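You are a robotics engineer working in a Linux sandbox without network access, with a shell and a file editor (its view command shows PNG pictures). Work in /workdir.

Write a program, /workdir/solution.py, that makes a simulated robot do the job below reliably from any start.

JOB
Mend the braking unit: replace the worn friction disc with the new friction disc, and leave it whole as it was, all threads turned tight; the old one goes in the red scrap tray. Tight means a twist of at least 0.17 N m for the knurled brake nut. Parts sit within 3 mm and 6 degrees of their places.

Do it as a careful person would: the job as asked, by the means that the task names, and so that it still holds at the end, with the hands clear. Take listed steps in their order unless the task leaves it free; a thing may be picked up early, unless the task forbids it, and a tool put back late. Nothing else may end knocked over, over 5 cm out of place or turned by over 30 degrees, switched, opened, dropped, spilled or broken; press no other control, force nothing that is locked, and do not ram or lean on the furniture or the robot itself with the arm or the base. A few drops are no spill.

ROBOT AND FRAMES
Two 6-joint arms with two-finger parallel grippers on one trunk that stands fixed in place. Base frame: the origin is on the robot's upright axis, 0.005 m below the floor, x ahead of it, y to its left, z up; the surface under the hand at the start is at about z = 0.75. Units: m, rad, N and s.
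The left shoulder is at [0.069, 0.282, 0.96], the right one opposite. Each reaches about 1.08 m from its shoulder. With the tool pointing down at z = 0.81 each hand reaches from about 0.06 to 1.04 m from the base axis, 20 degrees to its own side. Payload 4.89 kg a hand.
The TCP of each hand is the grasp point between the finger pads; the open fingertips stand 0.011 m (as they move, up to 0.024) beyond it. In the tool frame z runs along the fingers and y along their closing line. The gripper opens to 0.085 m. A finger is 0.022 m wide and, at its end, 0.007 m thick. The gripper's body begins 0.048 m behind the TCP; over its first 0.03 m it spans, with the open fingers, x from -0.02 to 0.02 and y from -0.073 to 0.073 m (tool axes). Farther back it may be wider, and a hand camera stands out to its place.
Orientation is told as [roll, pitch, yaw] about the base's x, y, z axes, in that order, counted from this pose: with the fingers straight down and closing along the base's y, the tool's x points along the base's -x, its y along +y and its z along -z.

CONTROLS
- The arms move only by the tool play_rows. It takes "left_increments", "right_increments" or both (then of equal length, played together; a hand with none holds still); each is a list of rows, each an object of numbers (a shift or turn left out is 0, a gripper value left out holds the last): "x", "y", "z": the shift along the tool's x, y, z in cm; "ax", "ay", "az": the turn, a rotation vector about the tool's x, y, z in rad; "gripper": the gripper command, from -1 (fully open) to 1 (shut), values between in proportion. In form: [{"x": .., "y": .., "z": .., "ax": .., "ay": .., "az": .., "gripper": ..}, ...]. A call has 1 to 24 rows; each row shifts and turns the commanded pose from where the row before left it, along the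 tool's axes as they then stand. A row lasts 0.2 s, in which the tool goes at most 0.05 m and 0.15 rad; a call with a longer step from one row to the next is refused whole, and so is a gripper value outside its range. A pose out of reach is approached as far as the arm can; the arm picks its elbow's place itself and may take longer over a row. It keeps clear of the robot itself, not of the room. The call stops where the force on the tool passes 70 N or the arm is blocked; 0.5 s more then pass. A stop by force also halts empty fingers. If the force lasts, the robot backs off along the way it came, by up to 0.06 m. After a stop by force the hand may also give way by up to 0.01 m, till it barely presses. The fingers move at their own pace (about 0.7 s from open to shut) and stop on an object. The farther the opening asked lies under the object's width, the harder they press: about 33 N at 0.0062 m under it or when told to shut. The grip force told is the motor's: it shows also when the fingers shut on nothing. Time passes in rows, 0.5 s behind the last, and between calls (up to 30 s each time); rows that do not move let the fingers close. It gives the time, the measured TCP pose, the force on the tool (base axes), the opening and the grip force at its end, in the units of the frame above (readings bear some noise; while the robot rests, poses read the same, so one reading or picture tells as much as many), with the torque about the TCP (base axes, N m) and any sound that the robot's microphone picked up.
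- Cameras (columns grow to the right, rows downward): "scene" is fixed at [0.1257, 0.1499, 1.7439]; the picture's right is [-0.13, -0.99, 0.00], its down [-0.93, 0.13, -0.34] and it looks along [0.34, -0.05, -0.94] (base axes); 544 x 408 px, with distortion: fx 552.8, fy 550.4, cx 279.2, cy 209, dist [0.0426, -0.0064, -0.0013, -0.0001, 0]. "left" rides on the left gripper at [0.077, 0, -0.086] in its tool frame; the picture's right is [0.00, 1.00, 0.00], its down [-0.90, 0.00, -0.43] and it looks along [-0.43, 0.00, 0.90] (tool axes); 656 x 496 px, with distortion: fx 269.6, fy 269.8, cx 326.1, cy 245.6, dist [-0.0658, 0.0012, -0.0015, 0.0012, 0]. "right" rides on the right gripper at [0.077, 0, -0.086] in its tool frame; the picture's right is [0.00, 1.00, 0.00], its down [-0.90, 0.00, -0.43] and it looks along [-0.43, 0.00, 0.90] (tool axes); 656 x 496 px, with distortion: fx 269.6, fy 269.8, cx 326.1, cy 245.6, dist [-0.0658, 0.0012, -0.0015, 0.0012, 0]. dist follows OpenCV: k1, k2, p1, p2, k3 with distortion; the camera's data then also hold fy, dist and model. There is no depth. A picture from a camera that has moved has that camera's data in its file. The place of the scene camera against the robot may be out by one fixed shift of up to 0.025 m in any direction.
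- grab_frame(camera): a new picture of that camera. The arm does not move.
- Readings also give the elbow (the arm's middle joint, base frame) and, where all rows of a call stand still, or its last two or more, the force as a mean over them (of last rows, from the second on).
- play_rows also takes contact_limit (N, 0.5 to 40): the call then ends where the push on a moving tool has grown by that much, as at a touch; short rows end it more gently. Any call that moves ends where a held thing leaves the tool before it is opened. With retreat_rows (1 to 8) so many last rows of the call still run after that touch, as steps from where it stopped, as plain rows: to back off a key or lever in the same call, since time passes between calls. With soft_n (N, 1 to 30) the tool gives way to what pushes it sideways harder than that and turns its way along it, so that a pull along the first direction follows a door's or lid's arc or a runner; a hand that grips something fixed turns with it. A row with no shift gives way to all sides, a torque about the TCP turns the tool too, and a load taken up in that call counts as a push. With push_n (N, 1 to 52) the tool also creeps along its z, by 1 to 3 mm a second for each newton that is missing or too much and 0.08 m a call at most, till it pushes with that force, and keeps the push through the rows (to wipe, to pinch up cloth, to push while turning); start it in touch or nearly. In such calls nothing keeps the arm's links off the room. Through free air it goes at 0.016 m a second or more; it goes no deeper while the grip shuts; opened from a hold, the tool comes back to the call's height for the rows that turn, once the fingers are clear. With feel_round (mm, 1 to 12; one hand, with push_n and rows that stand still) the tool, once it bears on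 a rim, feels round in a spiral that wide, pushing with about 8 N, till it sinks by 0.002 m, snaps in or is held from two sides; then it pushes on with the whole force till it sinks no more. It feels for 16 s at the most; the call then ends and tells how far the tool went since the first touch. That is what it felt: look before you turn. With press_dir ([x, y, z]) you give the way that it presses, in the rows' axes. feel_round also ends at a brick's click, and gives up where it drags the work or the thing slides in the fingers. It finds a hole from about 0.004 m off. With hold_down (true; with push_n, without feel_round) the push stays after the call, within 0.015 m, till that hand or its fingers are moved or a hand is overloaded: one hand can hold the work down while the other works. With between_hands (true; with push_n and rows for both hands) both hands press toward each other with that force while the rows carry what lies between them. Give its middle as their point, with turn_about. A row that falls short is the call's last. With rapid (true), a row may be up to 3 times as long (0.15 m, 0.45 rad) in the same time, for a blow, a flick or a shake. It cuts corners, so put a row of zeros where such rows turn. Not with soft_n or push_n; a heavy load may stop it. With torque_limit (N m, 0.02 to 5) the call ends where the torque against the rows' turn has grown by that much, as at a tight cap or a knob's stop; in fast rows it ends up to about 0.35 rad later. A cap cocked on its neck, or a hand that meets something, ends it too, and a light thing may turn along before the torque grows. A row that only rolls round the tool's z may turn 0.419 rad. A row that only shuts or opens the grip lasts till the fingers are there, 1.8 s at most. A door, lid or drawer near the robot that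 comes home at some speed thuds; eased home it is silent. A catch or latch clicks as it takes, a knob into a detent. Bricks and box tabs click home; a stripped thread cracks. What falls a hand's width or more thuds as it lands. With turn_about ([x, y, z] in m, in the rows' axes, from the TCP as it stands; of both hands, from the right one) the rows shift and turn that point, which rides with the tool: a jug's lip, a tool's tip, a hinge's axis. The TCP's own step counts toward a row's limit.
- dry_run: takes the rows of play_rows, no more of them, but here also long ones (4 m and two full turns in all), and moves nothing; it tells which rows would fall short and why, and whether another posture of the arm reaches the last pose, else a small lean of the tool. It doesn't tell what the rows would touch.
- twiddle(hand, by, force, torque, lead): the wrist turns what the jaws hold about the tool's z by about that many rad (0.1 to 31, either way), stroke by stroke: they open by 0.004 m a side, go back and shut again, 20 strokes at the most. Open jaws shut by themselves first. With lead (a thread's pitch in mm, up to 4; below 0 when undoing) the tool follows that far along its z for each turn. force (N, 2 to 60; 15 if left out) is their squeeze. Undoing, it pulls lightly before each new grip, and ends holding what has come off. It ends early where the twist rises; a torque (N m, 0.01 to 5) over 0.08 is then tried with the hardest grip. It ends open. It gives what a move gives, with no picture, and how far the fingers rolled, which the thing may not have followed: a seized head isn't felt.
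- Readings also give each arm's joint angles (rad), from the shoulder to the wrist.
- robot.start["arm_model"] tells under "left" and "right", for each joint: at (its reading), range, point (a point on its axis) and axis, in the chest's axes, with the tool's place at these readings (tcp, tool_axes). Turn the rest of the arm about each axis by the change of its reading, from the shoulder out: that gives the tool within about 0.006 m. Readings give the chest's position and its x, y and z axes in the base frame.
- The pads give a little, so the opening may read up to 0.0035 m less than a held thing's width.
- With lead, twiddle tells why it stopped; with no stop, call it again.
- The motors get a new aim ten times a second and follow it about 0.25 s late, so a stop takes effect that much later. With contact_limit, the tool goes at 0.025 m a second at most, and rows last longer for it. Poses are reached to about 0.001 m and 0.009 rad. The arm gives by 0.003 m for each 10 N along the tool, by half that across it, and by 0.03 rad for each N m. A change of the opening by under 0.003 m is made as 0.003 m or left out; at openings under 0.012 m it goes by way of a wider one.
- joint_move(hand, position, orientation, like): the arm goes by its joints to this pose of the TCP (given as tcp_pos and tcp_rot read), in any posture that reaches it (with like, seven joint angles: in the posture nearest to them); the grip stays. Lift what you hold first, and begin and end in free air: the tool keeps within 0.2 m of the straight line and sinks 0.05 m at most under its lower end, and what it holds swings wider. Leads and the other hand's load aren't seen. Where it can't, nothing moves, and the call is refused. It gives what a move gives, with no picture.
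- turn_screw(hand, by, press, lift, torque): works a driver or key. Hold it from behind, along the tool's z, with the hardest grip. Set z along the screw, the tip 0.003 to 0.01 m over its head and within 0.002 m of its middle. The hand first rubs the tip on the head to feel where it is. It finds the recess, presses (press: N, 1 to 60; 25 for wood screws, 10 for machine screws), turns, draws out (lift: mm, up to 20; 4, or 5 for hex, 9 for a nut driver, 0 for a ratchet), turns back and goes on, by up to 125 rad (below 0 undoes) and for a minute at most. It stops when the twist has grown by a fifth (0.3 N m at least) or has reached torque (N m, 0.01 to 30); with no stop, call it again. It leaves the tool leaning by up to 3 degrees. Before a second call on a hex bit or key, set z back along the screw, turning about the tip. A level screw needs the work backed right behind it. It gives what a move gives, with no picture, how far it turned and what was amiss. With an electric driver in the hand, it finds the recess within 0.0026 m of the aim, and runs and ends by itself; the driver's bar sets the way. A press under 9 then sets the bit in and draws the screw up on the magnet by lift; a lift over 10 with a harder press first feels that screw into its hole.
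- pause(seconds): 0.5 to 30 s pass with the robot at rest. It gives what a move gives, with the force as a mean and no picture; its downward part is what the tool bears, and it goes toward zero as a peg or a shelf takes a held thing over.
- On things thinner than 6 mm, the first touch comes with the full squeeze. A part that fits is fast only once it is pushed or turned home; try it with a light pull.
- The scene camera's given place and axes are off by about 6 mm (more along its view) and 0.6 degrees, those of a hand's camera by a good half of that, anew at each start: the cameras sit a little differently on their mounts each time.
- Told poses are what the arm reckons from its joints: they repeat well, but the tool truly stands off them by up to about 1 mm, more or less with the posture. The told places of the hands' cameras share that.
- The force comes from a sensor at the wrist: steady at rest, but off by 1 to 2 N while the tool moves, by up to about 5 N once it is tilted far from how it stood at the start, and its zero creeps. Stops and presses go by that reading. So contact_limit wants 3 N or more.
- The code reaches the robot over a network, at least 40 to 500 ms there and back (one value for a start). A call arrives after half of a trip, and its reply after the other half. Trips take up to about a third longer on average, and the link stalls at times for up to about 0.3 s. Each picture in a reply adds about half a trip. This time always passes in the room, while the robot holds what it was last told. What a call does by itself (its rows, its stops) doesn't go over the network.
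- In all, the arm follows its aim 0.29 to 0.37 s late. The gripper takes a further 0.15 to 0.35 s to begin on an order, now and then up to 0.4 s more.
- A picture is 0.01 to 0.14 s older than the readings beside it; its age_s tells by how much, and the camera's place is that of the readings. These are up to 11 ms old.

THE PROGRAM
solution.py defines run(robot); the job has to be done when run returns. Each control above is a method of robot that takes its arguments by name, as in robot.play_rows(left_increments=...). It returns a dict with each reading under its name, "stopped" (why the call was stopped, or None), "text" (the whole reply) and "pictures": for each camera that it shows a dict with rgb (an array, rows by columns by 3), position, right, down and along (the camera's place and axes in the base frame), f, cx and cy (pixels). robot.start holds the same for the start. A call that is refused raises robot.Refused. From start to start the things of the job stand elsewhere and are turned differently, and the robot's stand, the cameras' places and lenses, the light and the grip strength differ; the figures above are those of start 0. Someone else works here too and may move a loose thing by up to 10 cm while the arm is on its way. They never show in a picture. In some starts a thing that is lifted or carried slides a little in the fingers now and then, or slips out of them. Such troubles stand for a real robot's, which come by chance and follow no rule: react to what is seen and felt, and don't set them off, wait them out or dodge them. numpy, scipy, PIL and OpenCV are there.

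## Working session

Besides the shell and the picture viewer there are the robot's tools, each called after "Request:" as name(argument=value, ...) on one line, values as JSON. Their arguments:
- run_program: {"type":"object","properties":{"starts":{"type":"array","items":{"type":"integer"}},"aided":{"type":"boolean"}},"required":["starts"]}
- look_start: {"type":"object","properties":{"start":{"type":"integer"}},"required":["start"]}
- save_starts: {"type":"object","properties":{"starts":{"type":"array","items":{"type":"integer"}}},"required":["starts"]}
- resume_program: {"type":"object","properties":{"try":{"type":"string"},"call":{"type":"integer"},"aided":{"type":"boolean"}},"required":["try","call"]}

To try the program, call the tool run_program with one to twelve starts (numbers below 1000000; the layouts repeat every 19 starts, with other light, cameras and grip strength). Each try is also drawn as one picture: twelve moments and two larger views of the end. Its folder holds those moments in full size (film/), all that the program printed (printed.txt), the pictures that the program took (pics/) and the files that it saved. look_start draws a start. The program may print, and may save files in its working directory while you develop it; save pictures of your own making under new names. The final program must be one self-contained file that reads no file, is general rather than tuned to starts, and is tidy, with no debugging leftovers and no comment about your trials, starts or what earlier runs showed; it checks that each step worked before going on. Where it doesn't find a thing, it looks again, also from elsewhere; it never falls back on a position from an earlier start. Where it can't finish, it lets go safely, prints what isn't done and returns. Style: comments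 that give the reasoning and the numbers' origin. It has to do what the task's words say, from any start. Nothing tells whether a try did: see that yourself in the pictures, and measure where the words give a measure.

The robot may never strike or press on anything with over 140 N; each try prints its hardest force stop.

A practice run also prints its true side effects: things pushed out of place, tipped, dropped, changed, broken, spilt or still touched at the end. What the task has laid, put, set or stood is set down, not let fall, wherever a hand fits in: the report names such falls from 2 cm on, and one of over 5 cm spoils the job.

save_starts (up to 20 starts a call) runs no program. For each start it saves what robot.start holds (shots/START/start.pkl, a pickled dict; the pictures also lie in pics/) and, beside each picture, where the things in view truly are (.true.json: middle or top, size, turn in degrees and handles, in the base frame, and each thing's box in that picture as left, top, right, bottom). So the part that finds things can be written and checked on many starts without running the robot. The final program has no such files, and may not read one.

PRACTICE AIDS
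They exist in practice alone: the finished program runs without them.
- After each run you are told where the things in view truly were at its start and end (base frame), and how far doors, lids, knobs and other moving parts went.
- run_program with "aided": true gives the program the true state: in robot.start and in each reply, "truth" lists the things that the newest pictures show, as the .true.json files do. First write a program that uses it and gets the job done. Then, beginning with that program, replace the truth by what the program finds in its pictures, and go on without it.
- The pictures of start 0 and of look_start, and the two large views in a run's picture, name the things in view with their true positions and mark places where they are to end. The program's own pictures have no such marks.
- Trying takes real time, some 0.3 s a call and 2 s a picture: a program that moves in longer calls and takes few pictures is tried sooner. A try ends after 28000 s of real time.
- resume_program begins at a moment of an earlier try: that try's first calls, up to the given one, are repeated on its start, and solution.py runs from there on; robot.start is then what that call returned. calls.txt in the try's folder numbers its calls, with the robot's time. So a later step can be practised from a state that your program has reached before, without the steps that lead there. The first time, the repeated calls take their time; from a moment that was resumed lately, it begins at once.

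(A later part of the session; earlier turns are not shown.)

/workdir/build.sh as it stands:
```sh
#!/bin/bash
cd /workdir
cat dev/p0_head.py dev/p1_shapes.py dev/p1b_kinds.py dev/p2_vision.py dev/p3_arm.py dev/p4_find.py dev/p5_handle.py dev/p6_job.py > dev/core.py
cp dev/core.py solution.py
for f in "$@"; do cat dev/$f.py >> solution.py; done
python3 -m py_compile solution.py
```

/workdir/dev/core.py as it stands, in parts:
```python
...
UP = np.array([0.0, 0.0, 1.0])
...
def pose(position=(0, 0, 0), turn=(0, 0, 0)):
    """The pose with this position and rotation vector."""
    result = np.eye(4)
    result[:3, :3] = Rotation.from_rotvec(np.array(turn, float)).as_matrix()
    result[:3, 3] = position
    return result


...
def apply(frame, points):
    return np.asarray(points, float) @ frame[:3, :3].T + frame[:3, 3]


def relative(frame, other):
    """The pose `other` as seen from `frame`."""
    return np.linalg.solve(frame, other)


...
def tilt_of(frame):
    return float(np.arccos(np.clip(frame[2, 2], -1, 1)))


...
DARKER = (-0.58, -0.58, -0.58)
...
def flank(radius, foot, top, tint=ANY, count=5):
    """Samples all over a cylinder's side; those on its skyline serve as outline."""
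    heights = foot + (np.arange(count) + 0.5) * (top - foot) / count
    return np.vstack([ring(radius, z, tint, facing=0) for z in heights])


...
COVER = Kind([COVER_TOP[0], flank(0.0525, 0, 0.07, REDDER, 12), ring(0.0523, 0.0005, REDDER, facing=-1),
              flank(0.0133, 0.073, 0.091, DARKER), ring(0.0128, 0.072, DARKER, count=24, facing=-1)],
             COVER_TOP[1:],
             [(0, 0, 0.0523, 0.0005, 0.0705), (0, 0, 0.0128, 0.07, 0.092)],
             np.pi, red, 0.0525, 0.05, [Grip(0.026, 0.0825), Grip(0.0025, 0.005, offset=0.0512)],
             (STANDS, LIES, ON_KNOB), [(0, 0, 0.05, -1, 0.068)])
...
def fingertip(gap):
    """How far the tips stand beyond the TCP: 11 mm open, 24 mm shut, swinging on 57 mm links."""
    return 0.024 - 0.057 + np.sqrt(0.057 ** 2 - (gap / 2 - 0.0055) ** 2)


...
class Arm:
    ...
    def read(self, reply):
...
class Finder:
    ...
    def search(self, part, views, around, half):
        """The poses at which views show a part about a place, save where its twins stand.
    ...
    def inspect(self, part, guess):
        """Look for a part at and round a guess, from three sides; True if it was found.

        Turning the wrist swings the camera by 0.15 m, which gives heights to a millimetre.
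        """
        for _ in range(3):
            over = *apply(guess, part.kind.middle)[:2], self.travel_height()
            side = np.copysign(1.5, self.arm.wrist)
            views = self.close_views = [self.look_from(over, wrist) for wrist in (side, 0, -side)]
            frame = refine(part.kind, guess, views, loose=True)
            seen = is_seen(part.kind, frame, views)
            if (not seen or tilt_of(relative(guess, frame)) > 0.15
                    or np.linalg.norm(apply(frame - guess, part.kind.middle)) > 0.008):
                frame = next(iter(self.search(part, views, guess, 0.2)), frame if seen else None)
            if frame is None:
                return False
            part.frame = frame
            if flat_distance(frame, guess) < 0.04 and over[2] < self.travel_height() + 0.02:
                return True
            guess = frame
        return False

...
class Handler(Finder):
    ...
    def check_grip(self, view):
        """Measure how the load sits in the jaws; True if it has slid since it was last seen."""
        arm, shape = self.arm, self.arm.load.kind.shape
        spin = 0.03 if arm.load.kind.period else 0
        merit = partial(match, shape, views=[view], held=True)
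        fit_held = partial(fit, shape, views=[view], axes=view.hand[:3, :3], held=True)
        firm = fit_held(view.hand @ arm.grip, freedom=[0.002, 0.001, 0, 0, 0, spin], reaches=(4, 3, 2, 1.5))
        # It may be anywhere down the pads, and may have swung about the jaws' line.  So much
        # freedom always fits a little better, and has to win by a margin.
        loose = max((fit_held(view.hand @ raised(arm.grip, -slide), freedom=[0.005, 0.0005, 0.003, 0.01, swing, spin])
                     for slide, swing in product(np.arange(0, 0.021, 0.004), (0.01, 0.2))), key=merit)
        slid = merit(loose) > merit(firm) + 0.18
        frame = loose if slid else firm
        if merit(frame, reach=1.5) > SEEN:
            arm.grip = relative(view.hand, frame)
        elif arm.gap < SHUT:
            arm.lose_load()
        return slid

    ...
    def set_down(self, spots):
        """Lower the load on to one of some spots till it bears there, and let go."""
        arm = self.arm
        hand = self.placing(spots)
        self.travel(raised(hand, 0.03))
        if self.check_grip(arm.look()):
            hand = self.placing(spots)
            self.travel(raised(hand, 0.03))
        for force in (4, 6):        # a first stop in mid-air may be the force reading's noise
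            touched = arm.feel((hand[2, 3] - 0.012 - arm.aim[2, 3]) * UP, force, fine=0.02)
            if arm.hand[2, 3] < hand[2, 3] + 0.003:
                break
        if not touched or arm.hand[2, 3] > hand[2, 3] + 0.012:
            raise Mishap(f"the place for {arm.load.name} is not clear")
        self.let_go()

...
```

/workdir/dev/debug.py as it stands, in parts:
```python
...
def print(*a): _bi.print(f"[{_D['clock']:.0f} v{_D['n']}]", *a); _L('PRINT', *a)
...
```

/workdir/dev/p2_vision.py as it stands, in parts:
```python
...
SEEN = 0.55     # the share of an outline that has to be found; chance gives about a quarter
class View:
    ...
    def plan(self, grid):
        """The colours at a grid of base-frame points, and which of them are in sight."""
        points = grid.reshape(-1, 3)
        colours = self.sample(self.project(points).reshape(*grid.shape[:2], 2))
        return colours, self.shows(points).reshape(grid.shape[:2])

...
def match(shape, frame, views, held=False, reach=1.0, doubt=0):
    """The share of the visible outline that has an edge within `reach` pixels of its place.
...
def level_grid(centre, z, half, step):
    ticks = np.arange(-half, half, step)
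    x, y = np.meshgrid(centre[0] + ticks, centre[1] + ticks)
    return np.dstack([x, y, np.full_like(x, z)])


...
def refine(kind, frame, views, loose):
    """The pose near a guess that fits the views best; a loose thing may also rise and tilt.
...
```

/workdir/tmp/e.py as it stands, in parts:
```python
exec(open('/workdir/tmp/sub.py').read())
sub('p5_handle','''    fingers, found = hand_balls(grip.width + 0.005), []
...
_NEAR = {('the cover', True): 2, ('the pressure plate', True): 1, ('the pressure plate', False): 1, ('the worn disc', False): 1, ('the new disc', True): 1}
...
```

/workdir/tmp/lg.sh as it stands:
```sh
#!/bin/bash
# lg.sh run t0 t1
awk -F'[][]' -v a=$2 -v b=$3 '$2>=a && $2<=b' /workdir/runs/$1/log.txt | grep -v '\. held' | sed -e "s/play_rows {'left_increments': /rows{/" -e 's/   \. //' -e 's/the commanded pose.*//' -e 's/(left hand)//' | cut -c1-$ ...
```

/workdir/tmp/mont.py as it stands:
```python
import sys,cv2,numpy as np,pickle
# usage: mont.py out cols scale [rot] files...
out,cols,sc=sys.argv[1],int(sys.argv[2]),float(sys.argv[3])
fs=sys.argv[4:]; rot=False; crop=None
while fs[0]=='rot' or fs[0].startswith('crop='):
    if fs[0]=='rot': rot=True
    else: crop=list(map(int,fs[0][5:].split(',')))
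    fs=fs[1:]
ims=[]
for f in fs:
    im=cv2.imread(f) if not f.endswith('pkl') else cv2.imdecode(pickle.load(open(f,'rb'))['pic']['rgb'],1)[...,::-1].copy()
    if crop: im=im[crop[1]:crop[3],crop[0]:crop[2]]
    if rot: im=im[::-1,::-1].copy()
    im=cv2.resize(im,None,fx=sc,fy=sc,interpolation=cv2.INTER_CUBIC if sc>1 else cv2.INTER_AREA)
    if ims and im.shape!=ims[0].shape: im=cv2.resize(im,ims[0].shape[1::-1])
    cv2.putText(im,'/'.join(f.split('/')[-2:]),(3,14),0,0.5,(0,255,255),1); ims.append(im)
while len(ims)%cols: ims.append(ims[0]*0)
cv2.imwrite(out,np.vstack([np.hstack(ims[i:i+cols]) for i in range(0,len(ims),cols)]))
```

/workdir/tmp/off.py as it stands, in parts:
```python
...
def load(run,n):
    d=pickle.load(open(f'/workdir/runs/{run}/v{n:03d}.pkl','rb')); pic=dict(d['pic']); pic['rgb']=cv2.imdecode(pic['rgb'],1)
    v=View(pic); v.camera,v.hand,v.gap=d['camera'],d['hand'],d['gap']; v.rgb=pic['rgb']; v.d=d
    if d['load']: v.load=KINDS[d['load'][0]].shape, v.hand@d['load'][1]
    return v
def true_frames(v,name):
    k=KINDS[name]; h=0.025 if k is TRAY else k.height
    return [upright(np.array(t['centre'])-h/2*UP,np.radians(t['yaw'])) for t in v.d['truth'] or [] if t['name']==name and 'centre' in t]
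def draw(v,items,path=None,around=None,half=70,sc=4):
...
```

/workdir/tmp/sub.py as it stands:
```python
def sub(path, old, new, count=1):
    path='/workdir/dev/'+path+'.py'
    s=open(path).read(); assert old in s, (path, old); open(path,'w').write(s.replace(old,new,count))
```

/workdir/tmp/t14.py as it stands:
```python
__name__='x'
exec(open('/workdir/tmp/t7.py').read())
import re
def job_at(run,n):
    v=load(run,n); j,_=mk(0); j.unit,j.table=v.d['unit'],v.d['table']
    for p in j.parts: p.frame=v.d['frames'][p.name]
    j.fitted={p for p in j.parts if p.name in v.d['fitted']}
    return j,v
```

Request:
run_program(starts=[57,59,60,61,63,65,66,68,69,70,71,72], aided=true)

```text
start 57: the program ran to its end; ended at 462 s after 225 calls; force stops 0; side effects: none; picture: runs/018_start57/film.png
truly, at the start (base frame, m): braking unit middle [0.454, 0.14, 0.785], turned -55.0 degrees; new friction disc middle [0.424, 0.449, 0.757], turned 122.0 degrees; red brake cover middle [0.454, 0.14, 0.829], turned -55.0 degrees; red scrap tray top [0.586, -0.144, 0.744], turned -82.0 degrees; brake leaflet middle [0.73, 0.137, 0.872], turned -82.0 degrees; spares board middle [0.483, 0.454, 0.744], turned -78.0 degrees; red scrap tray middle [0.586, -0.144, 0.752], turned -82.0 degrees
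truly, at the end (base frame, m): braking unit middle [0.454, 0.14, 0.785], turned -55.0 degrees; new friction disc middle [0.424, 0.449, 0.757], turned 122.0 degrees; red brake cover middle [0.454, 0.14, 0.829], turned 125.0 degrees; red scrap tray top [0.586, -0.144, 0.744], turned -82.0 degrees; brake leaflet middle [0.732, 0.137, 0.872], turned -82.0 degrees; red scrap tray middle [0.586, -0.144, 0.752], turned -82.0 degrees; spares board middle [0.483, 0.454, 0.744], turned -78.0 degrees
[123 v19] HARNESS drop ('the cover', False) hand from unit [0.065 0.103 0.218]
[123 v19] take the cover off: the cover has slipped out of the fingers
[460 v61] the cover is home, pressed with 19 N
[462 v61] Done: the new disc is in, the nuts are tight, the cover is on, the worn disc is in the tray.

start 59: the program ran to its end; ended at 2215 s after 625 calls; force stops 0; side effects: hbrake cover on the floor; picture: runs/018_start59/film.png
truly, at the start (base frame, m): braking unit middle [0.666, 0.091, 0.792], turned -99.0 degrees; new friction disc middle [0.863, 0.327, 0.765], turned 60.0 degrees; red brake cover middle [0.666, 0.091, 0.836], turned -99.0 degrees; red scrap tray top [0.602, -0.14, 0.751], turned -113.0 degrees; red scrap tray middle [0.602, -0.14, 0.76], turned -113.0 degrees
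truly, at the end (base frame, m): braking unit middle [0.666, 0.091, 0.792], turned -99.0 degrees; new friction disc middle [0.863, 0.327, 0.765], turned 60.0 degrees; pressure plate middle [0.666, 0.091, 0.831], turned -99.0 degrees; knurled brake nut middle [0.702, 0.085, 0.841], turned -99.0 degrees; knurled brake nut middle [0.652, 0.126, 0.841], turned -99.0 degrees; knurled brake nut middle [0.642, 0.063, 0.841], turned -99.0 degrees; red brake cover middle [-0.041, 1.579, 0.048], turned 108.0 degrees; worn friction disc middle [0.666, 0.091, 0.823], turned -99.0 degrees; red scrap tray top [0.602, -0.14, 0.751], turned -113.0 degrees; red scrap tray middle [0.602, -0.14, 0.76], turned -113.0 degrees
[118 v19] HARNESS drop ('the cover', False) hand from unit [0.041 0.148 0.219]
[118 v19] take the cover off: the cover has slipped out of the fingers
[415 v56] take the cover off: the cover is not to be seen
[705 v93] take the cover off: the cover is not to be seen
[1001 v130] take the cover off: the cover is not to be seen
[1298 v167] take the cover off: the cover is not to be seen
[1597 v204] take the cover off: the cover is not to be seen
[1898 v241] take the cover off: the cover is not to be seen
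[2202 v278] take the cover off: the cover is not to be seen
[2202 v278] Not done: take the cover off; find the nuts; fit the cover; press the cover home; take the hand away

start 60: the program ran to its end; ended at 401 s after 189 calls; force stops 0; side effects: none; picture: runs/018_start60/film.png
truly, at the start (base frame, m): braking unit middle [0.732, 0.141, 0.78], turned -111.0 degrees; new friction disc middle [0.829, 0.314, 0.752], turned -147.0 degrees; red brake cover middle [0.732, 0.141, 0.824], turned -111.0 degrees; red scrap tray top [0.617, -0.187, 0.739], turned -124.0 degrees; red scrap tray middle [0.617, -0.187, 0.748], turned -124.0 degrees; spares board middle [0.889, 0.296, 0.739], turned -121.0 degrees
truly, at the end (base frame, m): braking unit middle [0.732, 0.141, 0.78], turned -111.0 degrees; new friction disc middle [0.829, 0.314, 0.752], turned -147.0 degrees; red brake cover middle [0.732, 0.141, 0.824], turned -111.0 degrees; red scrap tray top [0.617, -0.187, 0.739], turned -124.0 degrees; brake leaflet middle [0.955, -0.005, 0.868], turned -133.0 degrees; spares board middle [0.889, 0.296, 0.739], turned -121.0 degrees
[124 v19] HARNESS drop ('the cover', False) hand from unit [-0.123 -0.09   0.217]
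[124 v19] take the cover off: the cover has slipped out of the fingers
[399 v51] the cover is home, pressed with 21 N
[401 v51] Done: the new disc is in, the nuts are tight, the cover is on, the worn disc is in the tray.

start 61: the program ran to its end; ended at 648 s after 272 calls; force stops 0; side effects: none; picture: runs/018_start61/film.png
truly, at the start (base frame, m): braking unit middle [0.441, 0.107, 0.791], turned -166.0 degrees; new friction disc middle [0.568, 0.371, 0.762], turned 80.0 degrees; red brake cover middle [0.441, 0.107, 0.835], turned -166.0 degrees; red scrap tray top [0.541, -0.203, 0.75], turned -91.0 degrees; red scrap tray middle [0.541, -0.203, 0.759], turned -91.0 degrees; spares board middle [0.503, 0.336, 0.75], turned -91.0 degrees; brake leaflet middle [0.712, 0.014, 0.879], turned -88.0 degrees
truly, at the end (base frame, m): braking unit middle [0.441, 0.107, 0.791], turned -166.0 degrees; new friction disc middle [0.567, 0.372, 0.762], turned 79.0 degrees; pressure plate middle [0.441, 0.107, 0.83], turned -166.0 degrees; knurled brake nut middle [0.45, 0.071, 0.84], turned -165.0 degrees; knurled brake nut middle [0.467, 0.133, 0.84], turned -166.0 degrees; knurled brake nut middle [0.405, 0.117, 0.84], turned -165.0 degrees; red brake cover middle [0.697, 0.36, 0.792], turned 106.0 degrees; worn friction disc middle [0.441, 0.107, 0.822], turned -166.0 degrees; red scrap tray top [0.541, -0.203, 0.75], turned -91.0 degrees; spares board middle [0.501, 0.338, 0.75], turned -91.0 degrees; brake leaflet middle [0.712, 0.014, 0.879], turned -88.0 degrees
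[121 v19] HARNESS drop ('the cover', False) hand from unit [0.045 0.119 0.219]
[121 v19] take the cover off: the cover has slipped out of the fingers
[216 v33] take the cover off: the cover has been moved
[294 v41] take the cover off: the place for the cover is not clear
[320 v43] take the cover off: the place for the cover is not clear
[344 v45] take the cover off: the place for the cover is not clear
[368 v47] take the cover off: the place for the cover is not clear
[392 v49] take the cover off: the place for the cover is not clear
[416 v51] take the cover off: the place for the cover is not clear
[416 v51] Not done: take the cover off; find the nuts; fit the cover; press the cover home; take the hand away
[442 v53] let go: the place for the cover is not clear
[470 v55] let go: the place for the cover is not clear
[499 v57] let go: the place for the cover is not clear
[528 v59] let go: the place for the cover is not clear
[556 v61] let go: the place for the cover is not clear
[585 v63] let go: the place for the cover is not clear
[613 v65] let go: the place for the cover is not clear
[642 v67] let go: the place for the cover is not clear

start 63: the program ran to its end; ended at 2329 s after 627 calls; force stops 0; side effects: hbrake cover on the floor; picture: runs/018_start63/film.png
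truly, at the start (base frame, m): braking unit middle [0.735, 0.148, 0.799], turned -158.0 degrees; new friction disc middle [0.732, 0.4, 0.764], turned -155.0 degrees; red brake cover middle [0.735, 0.148, 0.843], turned -158.0 degrees; red scrap tray top [0.635, -0.174, 0.758], turned -120.0 degrees; red scrap tray middle [0.635, -0.174, 0.767], turned -120.0 degrees; brake leaflet middle [0.867, -0.148, 0.887], turned -121.0 degrees; spares board middle [0.836, 0.312, 0.758], turned -106.0 degrees
truly, at the end (base frame, m): braking unit middle [0.735, 0.148, 0.799], turned -158.0 degrees; new friction disc middle [0.732, 0.4, 0.764], turned -155.0 degrees; pressure plate middle [0.735, 0.148, 0.838], turned -158.0 degrees; knurled brake nut middle [0.749, 0.114, 0.848], turned -158.0 degrees; knurled brake nut middle [0.758, 0.177, 0.848], turned -158.0 degrees; knurled brake nut middle [0.699, 0.153, 0.848], turned -158.0 degrees; red brake cover middle [0.142, 0.691, 0.055], turned -55.0 degrees; worn friction disc middle [0.735, 0.148, 0.83], turned -158.0 degrees; red scrap tray top [0.635, -0.174, 0.758], turned -120.0 degrees; red scrap tray middle [0.635, -0.174, 0.767], turned -120.0 degrees; brake leaflet middle [0.867, -0.148, 0.887], turned -121.0 degrees
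[123 v19] HARNESS drop ('the cover', False) hand from unit [-0.127 -0.088  0.217]
[123 v19] take the cover off: the cover has slipped out of the fingers
[438 v56] take the cover off: the cover is not to be seen
[748 v93] take the cover off: the cover is not to be seen
[1060 v130] take the cover off: the cover is not to be seen
[1376 v167] take the cover off: the cover is not to be seen
[1692 v204] take the cover off: the cover is not to be seen
[2001 v241] take the cover off: the cover is not to be seen
[2315 v278] take the cover off: the cover is not to be seen
[2315 v278] Not done: take the cover off; find the nuts; fit the cover; press the cover home; take the hand away

start 65: the program ran to its end; ended at 456 s after 234 calls; force stops 0; side effects: none; picture: runs/018_start65/film.png
truly, at the start (base frame, m): braking unit middle [0.898, 0.172, 0.791], turned 165.0 degrees; new friction disc middle [1.108, 0.232, 0.764], turned -2.0 degrees; red brake cover middle [0.898, 0.172, 0.835], turned 165.0 degrees; red scrap tray top [0.737, -0.184, 0.75], turned -140.0 degrees; red scrap tray middle [0.737, -0.184, 0.758], turned -140.0 degrees
truly, at the end (base frame, m): braking unit middle [0.898, 0.172, 0.791], turned 165.0 degrees; new friction disc middle [1.108, 0.232, 0.764], turned -2.0 degrees; red brake cover middle [0.898, 0.172, 0.835], turned 166.0 degrees; red scrap tray top [0.737, -0.184, 0.75], turned -140.0 degrees; spares board middle [1.121, 0.231, 0.75], turned -139.0 degrees; brake leaflet middle [1.054, -0.153, 0.879], turned -140.0 degrees
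[119 v19] HARNESS drop ('the cover', False) hand from unit [-0.091 -0.085  0.218]
[119 v19] take the cover off: the cover has slipped out of the fingers
[455 v65] the cover is home, pressed with 28 N
[456 v65] Done: the new disc is in, the nuts are tight, the cover is on, the worn disc is in the tray.

start 66: the program ran to its end; ended at 422 s after 196 calls; force stops 0; side effects: none; picture: runs/018_start66/film.png
truly, at the start (base frame, m): braking unit middle [0.719, 0.079, 0.788], turned -129.0 degrees; new friction disc middle [0.75, 0.492, 0.761], turned 56.0 degrees; red brake cover middle [0.719, 0.079, 0.832], turned -129.0 degrees; red scrap tray top [0.908, -0.102, 0.747], turned -69.0 degrees; spares board middle [0.765, 0.458, 0.747], turned -112.0 degrees
truly, at the end (base frame, m): braking unit middle [0.719, 0.079, 0.788], turned -129.0 degrees; new friction disc middle [0.75, 0.492, 0.761], turned 56.0 degrees; red brake cover middle [0.719, 0.079, 0.832], turned -130.0 degrees; red scrap tray top [0.908, -0.102, 0.747], turned -69.0 degrees; brake leaflet middle [1.009, 0.235, 0.876], turned -83.0 degrees; red scrap tray middle [0.908, -0.102, 0.756], turned -69.0 degrees
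[128 v19] HARNESS drop ('the cover', False) hand from unit [0.049 0.115 0.218]
[128 v19] take the cover off: the cover has slipped out of the fingers
[420 v53] the cover is home, pressed with 34 N
[422 v53] Done: the new disc is in, the nuts are tight, the cover is on, the worn disc is in the tray.

start 68: the program ran to its end; ended at 321 s after 155 calls; force stops 0; side effects: none; picture: runs/018_start68/film.png
truly, at the start (base frame, m): braking unit middle [0.673, 0.13, 0.785], turned -139.0 degrees; new friction disc middle [0.788, 0.408, 0.758], turned -119.0 degrees; red brake cover middle [0.673, 0.13, 0.829], turned -139.0 degrees; red scrap tray top [0.794, -0.17, 0.744], turned -74.0 degrees; spares board middle [0.798, 0.443, 0.744], turned -100.0 degrees; brake leaflet middle [1.021, 0.18, 0.872], turned -97.0 degrees; red scrap tray middle [0.794, -0.17, 0.752], turned -74.0 degrees
truly, at the end (base frame, m): braking unit middle [0.673, 0.13, 0.785], turned -139.0 degrees; new friction disc middle [0.788, 0.408, 0.758], turned -119.0 degrees; red brake cover middle [0.673, 0.13, 0.829], turned -140.0 degrees; red scrap tray top [0.794, -0.17, 0.744], turned -74.0 degrees; brake leaflet middle [1.021, 0.18, 0.872], turned -97.0 degrees
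[122 v19] HARNESS drop ('the cover', False) hand from unit [-0.03  -0.121  0.219]
[122 v19] take the cover off: the cover has slipped out of the fingers
[319 v45] the cover is home, pressed with 26 N
[321 v45] Done: the new disc is in, the nuts are tight, the cover is on, the worn disc is in the tray.

start 69: the program ran to its end; ended at 574 s after 278 calls; force stops 0; side effects: none; picture: runs/018_start69/film.png
truly, at the start (base frame, m): braking unit middle [0.833, 0.14, 0.791], turned -47.0 degrees; new friction disc middle [0.932, 0.484, 0.764], turned 65.0 degrees; red brake cover middle [0.833, 0.14, 0.835], turned -47.0 degrees; red scrap tray top [0.929, -0.154, 0.75], turned -59.0 degrees
truly, at the end (base frame, m): braking unit middle [0.833, 0.14, 0.791], turned -47.0 degrees; new friction disc middle [0.932, 0.484, 0.764], turned 65.0 degrees; pressure plate middle [0.833, 0.14, 0.83], turned -47.0 degrees; knurled brake nut middle [0.86, 0.165, 0.84], turned -47.0 degrees; knurled brake nut middle [0.797, 0.151, 0.84], turned -47.0 degrees; knurled brake nut middle [0.841, 0.104, 0.84], turned -47.0 degrees; red brake cover middle [0.853, 0.569, 0.799], turned -149.0 degrees; worn friction disc middle [0.833, 0.14, 0.822], turned -47.0 degrees; red scrap tray top [0.929, -0.154, 0.75], turned -59.0 degrees; red t-shirt middle [0.928, 0.802, 0.789], its own corners (two of the hem, then the upper outer ends) [[0.795, 0.804, 0.748], [0.936, 0.818, 0.748], [0.828, 0.705, 0.75], [0.85, 0.861, 0.747]], the middle of its top edge [1.059, 0.767, 0.755], 13% lying open; spares board middle [0.901, 0.466, 0.75], turned -128.0 degrees
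[128 v19] HARNESS drop ('the cover', False) hand from unit [-0.045  0.146  0.217]
[128 v19] take the cover off: the cover has slipped out of the fingers
[218 v33] take the cover off: the jaws missed the cover
[278 v42] take the cover off: the jaws missed the cover
[335 v51] take the cover off: the jaws missed the cover
[395 v60] take the cover off: the jaws missed the cover
[451 v69] take the cover off: the jaws missed the cover
[511 v78] take the cover off: the jaws missed the cover
[566 v87] take the cover off: the jaws missed the cover
[566 v87] Not done: take the cover off; find the nuts; fit the cover; press the cover home; take the hand away

start 70: the program ran to its end; ended at 610 s after 250 calls; force stops 0; side effects: none; picture: runs/018_start70/film.png
truly, at the start (base frame, m): braking unit middle [0.671, 0.086, 0.8], turned -136.0 degrees; new friction disc middle [0.97, 0.362, 0.773], turned -77.0 degrees; red brake cover middle [0.671, 0.086, 0.844], turned -136.0 degrees; red scrap tray top [0.631, -0.134, 0.759], turned -135.0 degrees; red scrap tray middle [0.631, -0.134, 0.767], turned -135.0 degrees
truly, at the end (base frame, m): braking unit middle [0.671, 0.086, 0.8], turned -136.0 degrees; new friction disc middle [0.97, 0.362, 0.773], turned -77.0 degrees; red brake cover middle [0.671, 0.086, 0.844], turned -136.0 degrees; red scrap tray top [0.631, -0.134, 0.759], turned -135.0 degrees; brake leaflet middle [0.945, 0.041, 0.887], turned -129.0 degrees; red scrap tray middle [0.631, -0.134, 0.767], turned -135.0 degrees
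[135 v19] HARNESS drop ('the cover', False) hand from unit [0.037 0.119 0.218]
[135 v19] take the cover off: the cover has slipped out of the fingers
[239 v29] take the cover off: the cover has slipped out of the fingers
[495 v59] fit the cover: the cover has been moved
[607 v71] the cover is home, pressed with 22 N
[609 v71] Done: the new disc is in, the nuts are tight, the cover is on, the worn disc is in the tray.

start 71: the program ran to its end; ended at 551 s after 256 calls; force stops 0; side effects: none; picture: runs/018_start71/film.png
truly, at the start (base frame, m): braking unit middle [0.633, 0.184, 0.796], turned -135.0 degrees; new friction disc middle [0.628, 0.355, 0.769], turned 126.0 degrees; red brake cover middle [0.633, 0.184, 0.84], turned -135.0 degrees; red scrap tray top [0.719, -0.223, 0.755], turned -108.0 degrees; red scrap tray middle [0.719, -0.223, 0.764], turned -108.0 degrees; spares board middle [0.624, 0.391, 0.755], turned -75.0 degrees; brake leaflet middle [0.885, 0.108, 0.884], turned -86.0 degrees
truly, at the end (base frame, m): braking unit middle [0.633, 0.184, 0.796], turned -135.0 degrees; new friction disc middle [0.628, 0.355, 0.769], turned 126.0 degrees; red brake cover middle [0.633, 0.184, 0.84], turned 45.0 degrees; red scrap tray top [0.719, -0.223, 0.755], turned -108.0 degrees; brake leaflet middle [0.885, 0.108, 0.884], turned -86.0 degrees; spares board middle [0.624, 0.391, 0.755], turned -75.0 degrees
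[119 v19] HARNESS drop ('the cover', False) hand from unit [-0.002 -0.183  0.218]
[119 v19] take the cover off: the cover has slipped out of the fingers
[392 v52] fit the cover: the cover has been moved
[454 v60] fit the cover: the cover has slipped out of the fingers
[550 v69] the cover is home, pressed with 31 N
[551 v69] Done: the new disc is in, the nuts are tight, the cover is on, the worn disc is in the tray.

start 72: the program ran to its end; ended at 483 s after 228 calls; force stops 0; side effects: none; picture: runs/018_start72/film.png
truly, at the start (base frame, m): braking unit middle [0.643, 0.119, 0.796], turned -126.0 degrees; new friction disc middle [0.845, 0.34, 0.769], turned 127.0 degrees; red brake cover middle [0.643, 0.119, 0.84], turned -126.0 degrees; red scrap tray top [0.674, -0.156, 0.755], turned -109.0 degrees; red scrap tray middle [0.674, -0.156, 0.764], turned -109.0 degrees
truly, at the end (base frame, m): braking unit middle [0.643, 0.119, 0.796], turned -126.0 degrees; new friction disc middle [0.845, 0.34, 0.769], turned 127.0 degrees; red brake cover middle [0.643, 0.119, 0.84], turned 54.0 degrees; red scrap tray top [0.674, -0.156, 0.755], turned -109.0 degrees; brake leaflet middle [0.966, 0.054, 0.884], turned -125.0 degrees; red scrap tray middle [0.674, -0.156, 0.764], turned -109.0 degrees
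[126 v19] HARNESS drop ('the cover', False) hand from unit [-0.087 -0.127  0.218]
[126 v19] take the cover off: the cover has slipped out of the fingers
[481 v62] the cover is home, pressed with 16 N
[483 v62] Done: the new disc is in, the nuts are tight, the cover is on, the worn disc is in the tray.
```

```bash
cd /workdir && tmp/lg.sh 018_start61 255 322 240 | grep -v 'view v'; tmp/lg.sh 018_start69 123 222 240 | grep -v 'view v' | grep -B1 'grasp\|inspect\|PRINT\|placing\|grip'; python3 tmp/mont.py tmp/m.png 3 0.8 runs/018_start61/v0{39,40,41}.pkl runs/018_start69/v03{1,3}.pkl runs/018_start69/v004.pkl
```

```text
[255] rows{4} [0.5215, 0.5019, 0.888] [-0.004, -0.916, 0.14] F [0.6, 2.7, -2.8] Tz -0.4 gap 0.0397 0.1 q6 -0.37 
[261] rows{18, 'contact_limit': 8} [0.6099, 0.5072, 0.8117] [-0.003, -0.918, 0.14] F [0.1, 2.5, -3.2] Tz -0.37 gap 0.0397 0.0 q6 -0.255 
[262] rows{1} [0.6099, 0.5071, 0.8117] [-0.003, -0.918, 0.141] F [-0.1, 2.3, -3.6] Tz -0.37 gap 0.0257 33.8 q6 -0.255 
[266] rows{12, 'contact_limit': 36} [0.6098, 0.5075, 0.8839] [-0.003, -0.915, 0.141] F [0.2, 2.0, -5.5] Tz -0.33 gap 0.0257 34.1 q6 -0.255 
[266] placing the cover 44 hand [ 0.3657 -0.0928  0.8442] y118.5 t37.5 part [ 0.3713 -0.1031  0.7462] y143.7 t0.0
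[268] rows{5} [0.6101, 0.5072, 0.9661] [-0.003, -0.915, 0.141] F [0.9, 2.9, -4.3] Tz -0.44 gap 0.0257 34.1 q6 -0.255 
[274] rows{23} [0.365, -0.0923, 0.9646] [-0.002, 0.656, 2.061] F [0.8, 0.3, -3.0] Tz -0.19 gap 0.0257 34.3 q6 2.85 
[276] rows{7} [0.3654, -0.0924, 0.8727] [-0.004, 0.656, 2.059] F [1.2, 0.2, -2.1] Tz -0.2 gap 0.0257 33.8 q6 2.848 
[276] grip the cover slid True [ 0.0589 -0.0009 -0.0768] y24.6 t37.7 q [0.71] ERR [0.5 1.  0.7] yaw 61.0 truetilt 19
[276] placing the cover 44 hand [ 0.371  -0.1031  0.843 ] y163.5 t37.7 part [ 0.3713 -0.1031  0.7462] y-171.9 t0.0
[278] rows{5} [0.3652, -0.0922, 0.9657] [-0.004, 0.654, 2.061] F [0.2, 0.2, -2.5] Tz -0.15 gap 0.0257 34.0 q6 2.848 
[284] rows{24} [0.3681, -0.0981, 0.9653] [-0.004, -0.602, -0.677] F [0.0, 0.3, -3.1] Tz -0.14 gap 0.0257 34.1 q6 0.141 
[289] rows{24} [0.3714, -0.103, 0.9653] [0.01, 0.654, 2.861] F [0.5, 0.7, -3.8] Tz -0.19 gap 0.0257 33.8 q6 -2.571 
[291] rows{7} [0.3707, -0.1027, 0.8732] [0.011, 0.653, 2.862] F [0.4, 1.4, -3.6] Tz -0.23 gap 0.0257 34.1 q6 -2.569 
[293] rows{17, 'contact_limit': 4} [0.3713, -0.1029, 0.8586] [0.01, 0.654, 2.862] F [-0.2, 0.4, -2.8] Tz -0.14 gap 0.0257 33.8 q6 -2.569 ["stopped in row 4 : the force on the tool changed by as much as was asked; 
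[294] rows{15, 'contact_limit': 6} [0.3711, -0.1029, 0.8586] [0.01, 0.654, 2.862] F [-0.3, 0.7, -2.3] Tz -0.17 gap 0.0257 33.8 q6 -2.569 ["stopped in row 2 : the force on the tool changed by as much as was asked; 
[294] PRINT take the cover off: the place for the cover is not clear
[300] rows{16, 'contact_limit': 15} [0.3715, -0.1025, 0.9654] [0.01, 0.653, 2.862] F [0.8, 1.6, -3.5] Tz -0.27 gap 0.0257 34.4 q6 -2.571 
[301] rows{5} [0.3712, -0.1025, 1.0666] [0.01, 0.653, 2.862] F [0.1, 1.3, -3.5] Tz -0.24 gap 0.0257 33.8 q6 -2.569 
[307] rows{24} [0.3852, 0.1095, 1.0666] [0.023, -0.054, -0.689] F [-0.4, 0.1, -1.5] Tz -0.02 gap 0.0257 33.5 q6 -0.223 
[309] rows{5} [0.3873, 0.131, 1.0667] [0.002, 0.002, -0.415] F [-0.6, 0.4, -2.1] Tz -0.01 gap 0.0257 34.1 q6 -0.003 
[309] placing the cover 56 hand [0.7071 0.3486 0.843 ] y-144.4 t37.7 part [0.7073 0.3489 0.7462] y-119.8 t0.0
[314] rows{20} [0.707, 0.3483, 1.0663] [0.012, 0.658, -2.515] F [-0.5, 3.0, -3.4] Tz -0.28 gap 0.0257 33.8 q6 -2.585 
[317] rows{10} [0.7069, 0.3489, 0.8731] [0.014, 0.658, -2.513] F [-0.2, 2.0, -3.3] Tz -0.19 gap 0.0257 34.0 q6 -2.585 
[317] grip the cover slid False [ 0.0589 -0.0007 -0.0768] y24.8 t37.7 q [0.71] ERR [-0.5  0.2  1.1] yaw 61.6 truetilt 19
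[319] rows{17, 'contact_limit': 4} [0.7077, 0.3489, 0.8585] [0.014, 0.66, -2.513] F [0.3, 1.8, -2.1] Tz -0.19 gap 0.0257 33.9 q6 -2.585 ["stopped in row 4 : the force on the tool changed by as much as was asked; 
[320] rows{15, 'contact_limit': 6} [0.7076, 0.3487, 0.8585] [0.014, 0.66, -2.513] F [0.1, 2.2, -2.2] Tz -0.19 gap 0.0257 33.8 q6 -2.585 ["stopped in row 2 : the force on the tool changed by as much as was asked; 
[320] PRINT take the cover off: the place for the cover is not clear
[128] rows{3} [0.7871, 0.2855, 0.9633] [0.002, 0.0, -0.028] F [0.4, -0.2, -0.8] Tz 0.0 gap 0.0 32.1 q6 -0.026 
[128] PRINT HARNESS drop ('the cover', False) hand from unit [-0.045  0.146  0.217]
[128] PRINT take the cover off: the cover has slipped out of the fingers
--
[155] search the cover []
[155] inspect the cover False
--
[204] rows{16} [0.8399, 0.5912, 0.8928] [-0.004, -0.002, -1.115] F [-0.1, -0.4, 0.5] Tz 0.01 gap 0.0698 0.0 q6 -1.499 
[204] inspect the cover True [0.8658 0.5484 0.7992] y-106.0 t90.0 [0.68, 0.66, 0.9] ERR [-10.9  18.8   0.2] yaw 43.0 truetilt 90
[204] grasp the cover [0.0123 0.0132 0.088 ] y46.9 t90.0 0.026 hand [0.8205 0.6238 0.8172] y-59.0 t0.0 room 0.0485
--
[218] rows{1} [0.8206, 0.6236, 0.8175] [0.004, -0.003, -1.024] F [-0.3, 0.0, 0.6] Tz 0.01 gap 0.0402 0.0 q6 -1.459 
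[218] PRINT take the cover off: the jaws missed the cover
```

View /workdir/tmp/m.png

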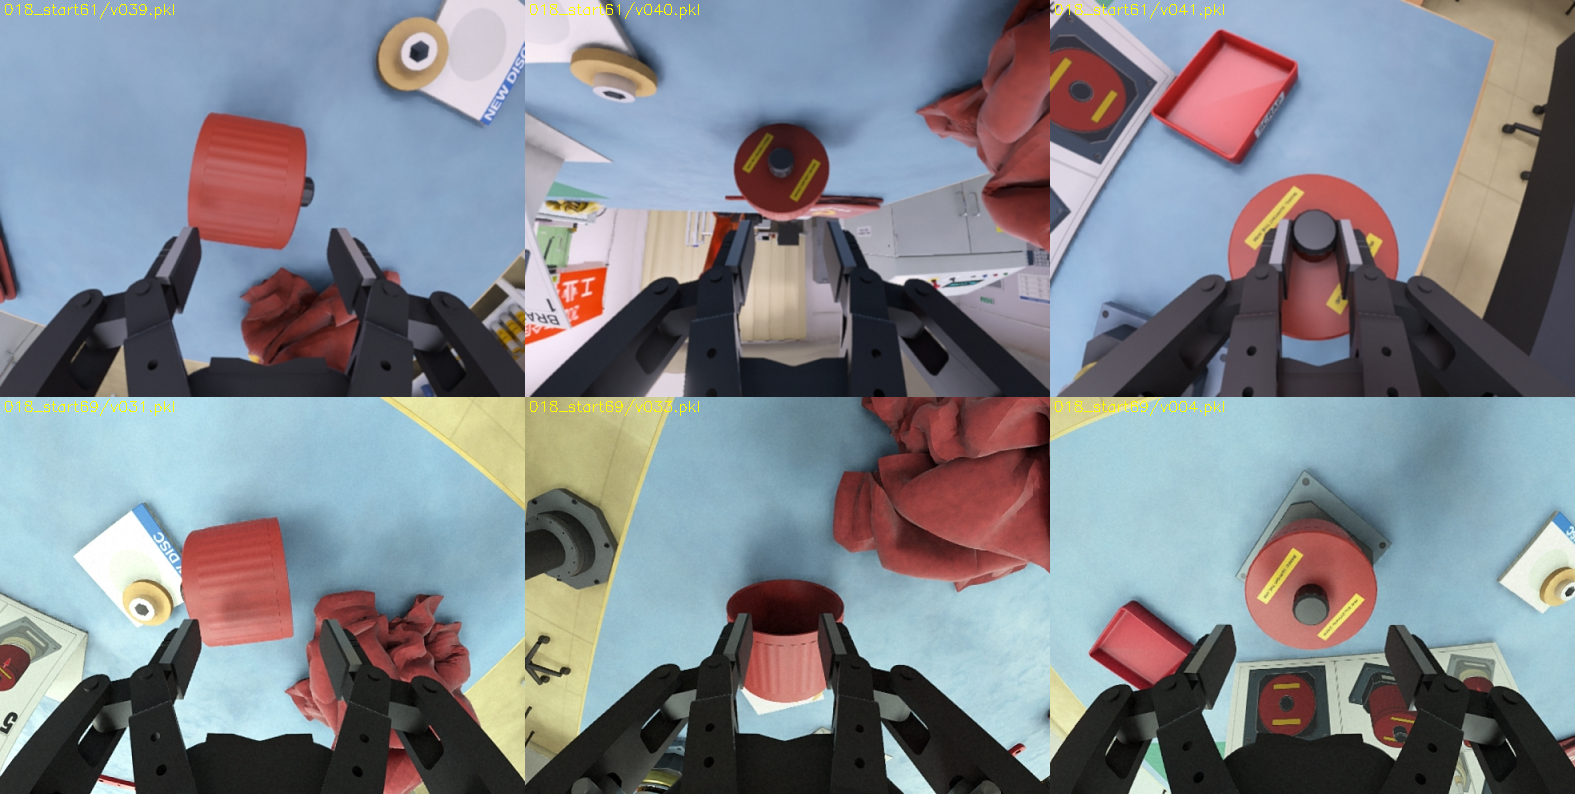

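```bash
cd /workdir && cat > tmp/t24.py <<'E'
exec(open('/workdir/tmp/t14.py').read())
j,v=job_at('018_start69',33); p=j.cover; p.handled=True
vs=[load('018_start69',n) for n in (30,31,32)]
t=time.time()
print(f2(p.frame),match(COVER.shape,p.frame,vs,doubt=30))
fs=j.search(p,vs,p.frame,0.2)
print([(f2(f),match(COVER.shape,f,vs,doubt=30),[round(match(COVER.shape,f,[v]),2) for v in vs]) for f in fs],time.time()-t)
fl=refine(COVER,p.frame@pose((0,0,0.071),(np.pi,0,0)),vs,True); print(f2(fl),match(COVER.shape,fl,vs,doubt=30),[round(match(COVER.shape,fl,[v]),2) for v in vs])
ims=[np.hstack([draw(v,[(COVER.shape,f)],around=apply(f,(0,0,0.04)),half=120,sc=2) for v in vs]) for f in (p.frame,fl)]
view=load('018_start61',41); grip=view.d['load'][1]; shape=COVER.shape
merit = partial(match, shape, views=[view], held=True)
fit_held = partial(fit, shape, views=[view], axes=view.hand[:3, :3], held=True)
pad=pose(-0.018*UP)
for sw in (-0.6,-0.3,0,0.3,0.6):
    f=fit_held(view.hand@pad@pose(turn=(0,sw,0))@relative(pad,grip),freedom=[0.005, 0.0005, 0.003, 0.01, 0.2, 0.03]); print(sw,f2(f),merit(f))
cv2.imwrite('/workdir/tmp/m.png',np.vstack(ims))
E
python3 tmp/t24.py
```

```text
[0.8658 0.5484 0.7992] y-106.0 t90.0 0.540625
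[('[0.8293 0.6092 0.7992] y-50.8 t90.0', 0.5668789808917197, [0.65, 0.79, 0.95])] 15.730703830718994
[0.8292 0.6092 0.7992] y125.5 t90.0 0.5673076923076923 [0.67, 0.78, 0.95]
-0.6 [ 0.3616 -0.0815  0.7775] y143.2 t13.9 0.6323529411764706
-0.3 [ 0.3602 -0.079   0.7777] y143.2 t19.1 0.6621621621621622
0 [ 0.3602 -0.079   0.7777] y143.1 t19.1 0.6621621621621622
0.3 [ 0.3812 -0.1209  0.7779] y143.7 t14.9 0.03571428571428571
0.6 [ 0.395  -0.1458  0.7916] y143.1 t37.0 0.09090909090909091
```

View /workdir/tmp/m.png

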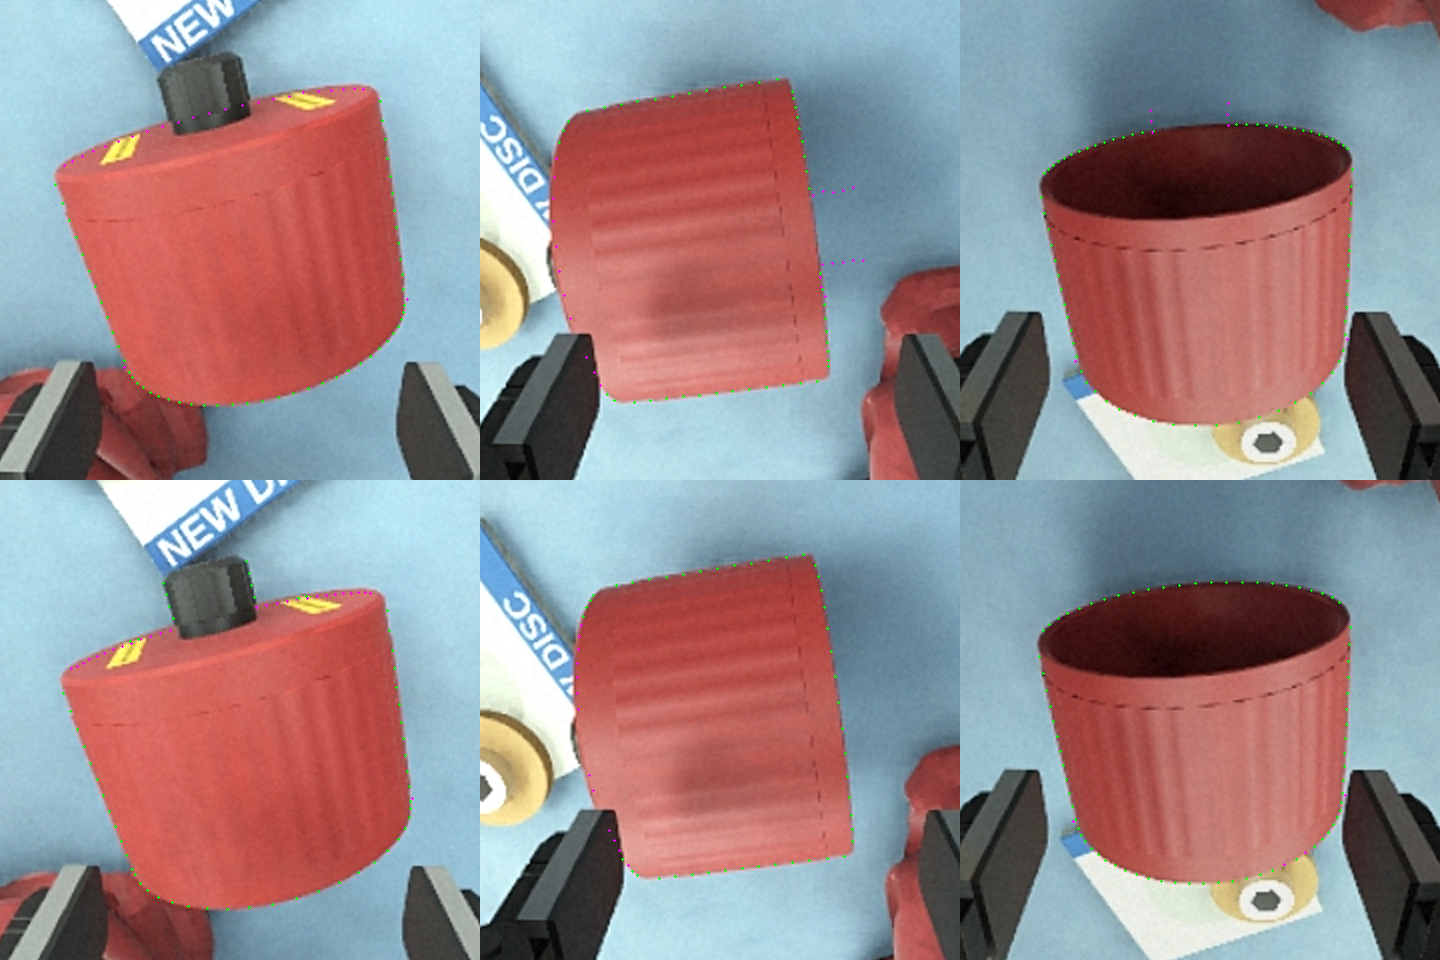

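```bash
cd /workdir && python3 - <<'E'
exec(open('tmp/sub.py').read())
sub('p1b_kinds','flank(0.0133, 0.073, 0.091, DARKER)','flank(0.0133, 0.073, 0.091, DARKER, 14)')
sub('p4_find','''            if (not seen or tilt_of(relative(guess, frame)) > 0.15
                    or np.linalg.norm(apply(frame - guess, part.kind.middle)) > 0.008):
''','''            # Unless it stands as it was left, some other pose may explain the pictures better.
            if (not seen or max(tilt_of(guess), tilt_of(frame)) > 0.15
                    or np.linalg.norm(apply(frame - guess, part.kind.middle)) > 0.008):
''')
sub('p5_handle','''        merit = partial(match, shape, views=[view], held=True)
        fit_held = partial(fit, shape, views=[view], axes=view.hand[:3, :3], held=True)
''','''        pinched = apply(np.linalg.inv(arm.grip), (0.006 - fingertip(arm.gap)) * UP)
        fit_held = partial(fit, shape, views=[view], axes=view.hand[:3, :3], held=True)

        def merit(frame):   # a tilted rim fits two poses, but the pinched spot is still between the pads
            return match(shape, frame, [view], held=True) - 8 * abs(apply(relative(view.hand, frame), pinched)[0])

''')
sub('p5_handle','if merit(frame, reach=1.5) > SEEN:','if match(shape, frame, [view], held=True, reach=1.5) > SEEN:')
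sub('p5_handle','''        if not touched or arm.hand[2, 3] > hand[2, 3] + 0.012:
''','''        # A wide part that hangs askew touches early, with its rim.
        if not touched or arm.hand[2, 3] > hand[2, 3] + max(0.012, 0.45 * arm.load.kind.radius):
''')
E
./build.sh debug drops cov; python3 tmp/t24.py | head -3
python3 - <<'E'
exec(open('/workdir/tmp/off.py').read())
ims=[]
for run,ns in (('018_start57',(3,4,5)),('018_start71',(3,4,5))):
  for n in ns:
    v=load(run,n); v.camera=load(run,n).camera
    fr=true_frames(v,'red brake cover')[0]; fr=refine(COVER,fr,[v],True)
    g=apply(fr,level_grid((0,0),0.072,0.055,0.00025)); c,_=v.plan(g); ims.append(c[::-1,:,::-1])
cv2.imwrite('/workdir/tmp/m.png',np.vstack([np.hstack(ims[:3]),np.hstack(ims[3:])]))
E
```

```text
[0.8658 0.5484 0.7992] y-106.0 t90.0 0.5058139534883721
[('[0.8293 0.6092 0.7992] y172.7 t90.0', 0.5784615384615385, [0.68, 0.79, 0.95])] 17.931928157806396
[0.8292 0.6092 0.7992] y125.3 t90.0 0.5853658536585366 [0.69, 0.8, 0.96][ WARN:0@1.221] global loadsave.cpp:1063 imwrite_ Unsupported depth image for selected encoder is fallbacked to CV_8U.
```

View /workdir/tmp/m.png

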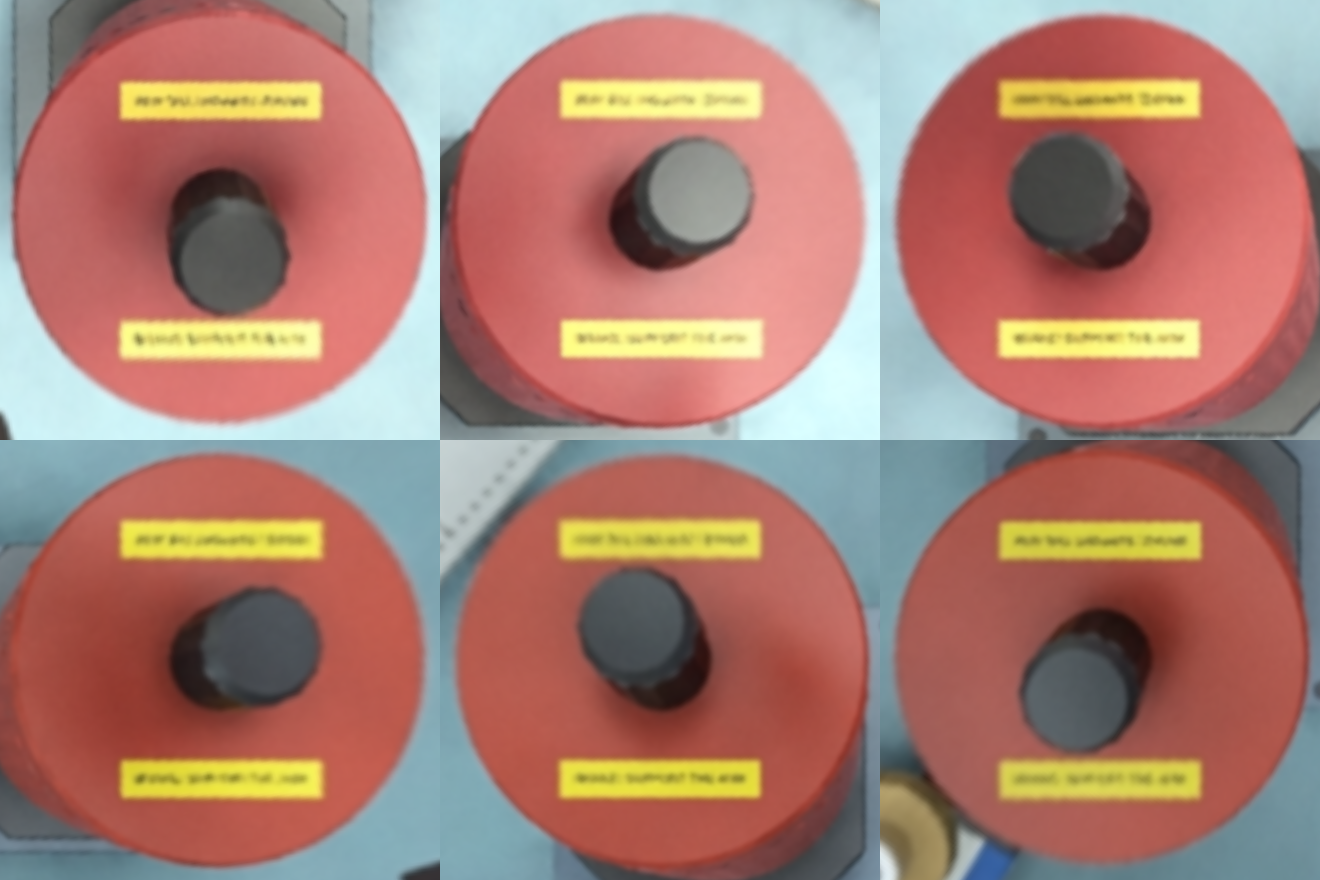

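```bash
cd /workdir && cat > dev/nocov.py <<'E'

del _NEAR[('the cover', True)]; _SEED = 1
E
./build.sh debug drops nocov
```

```text
(no output)
```

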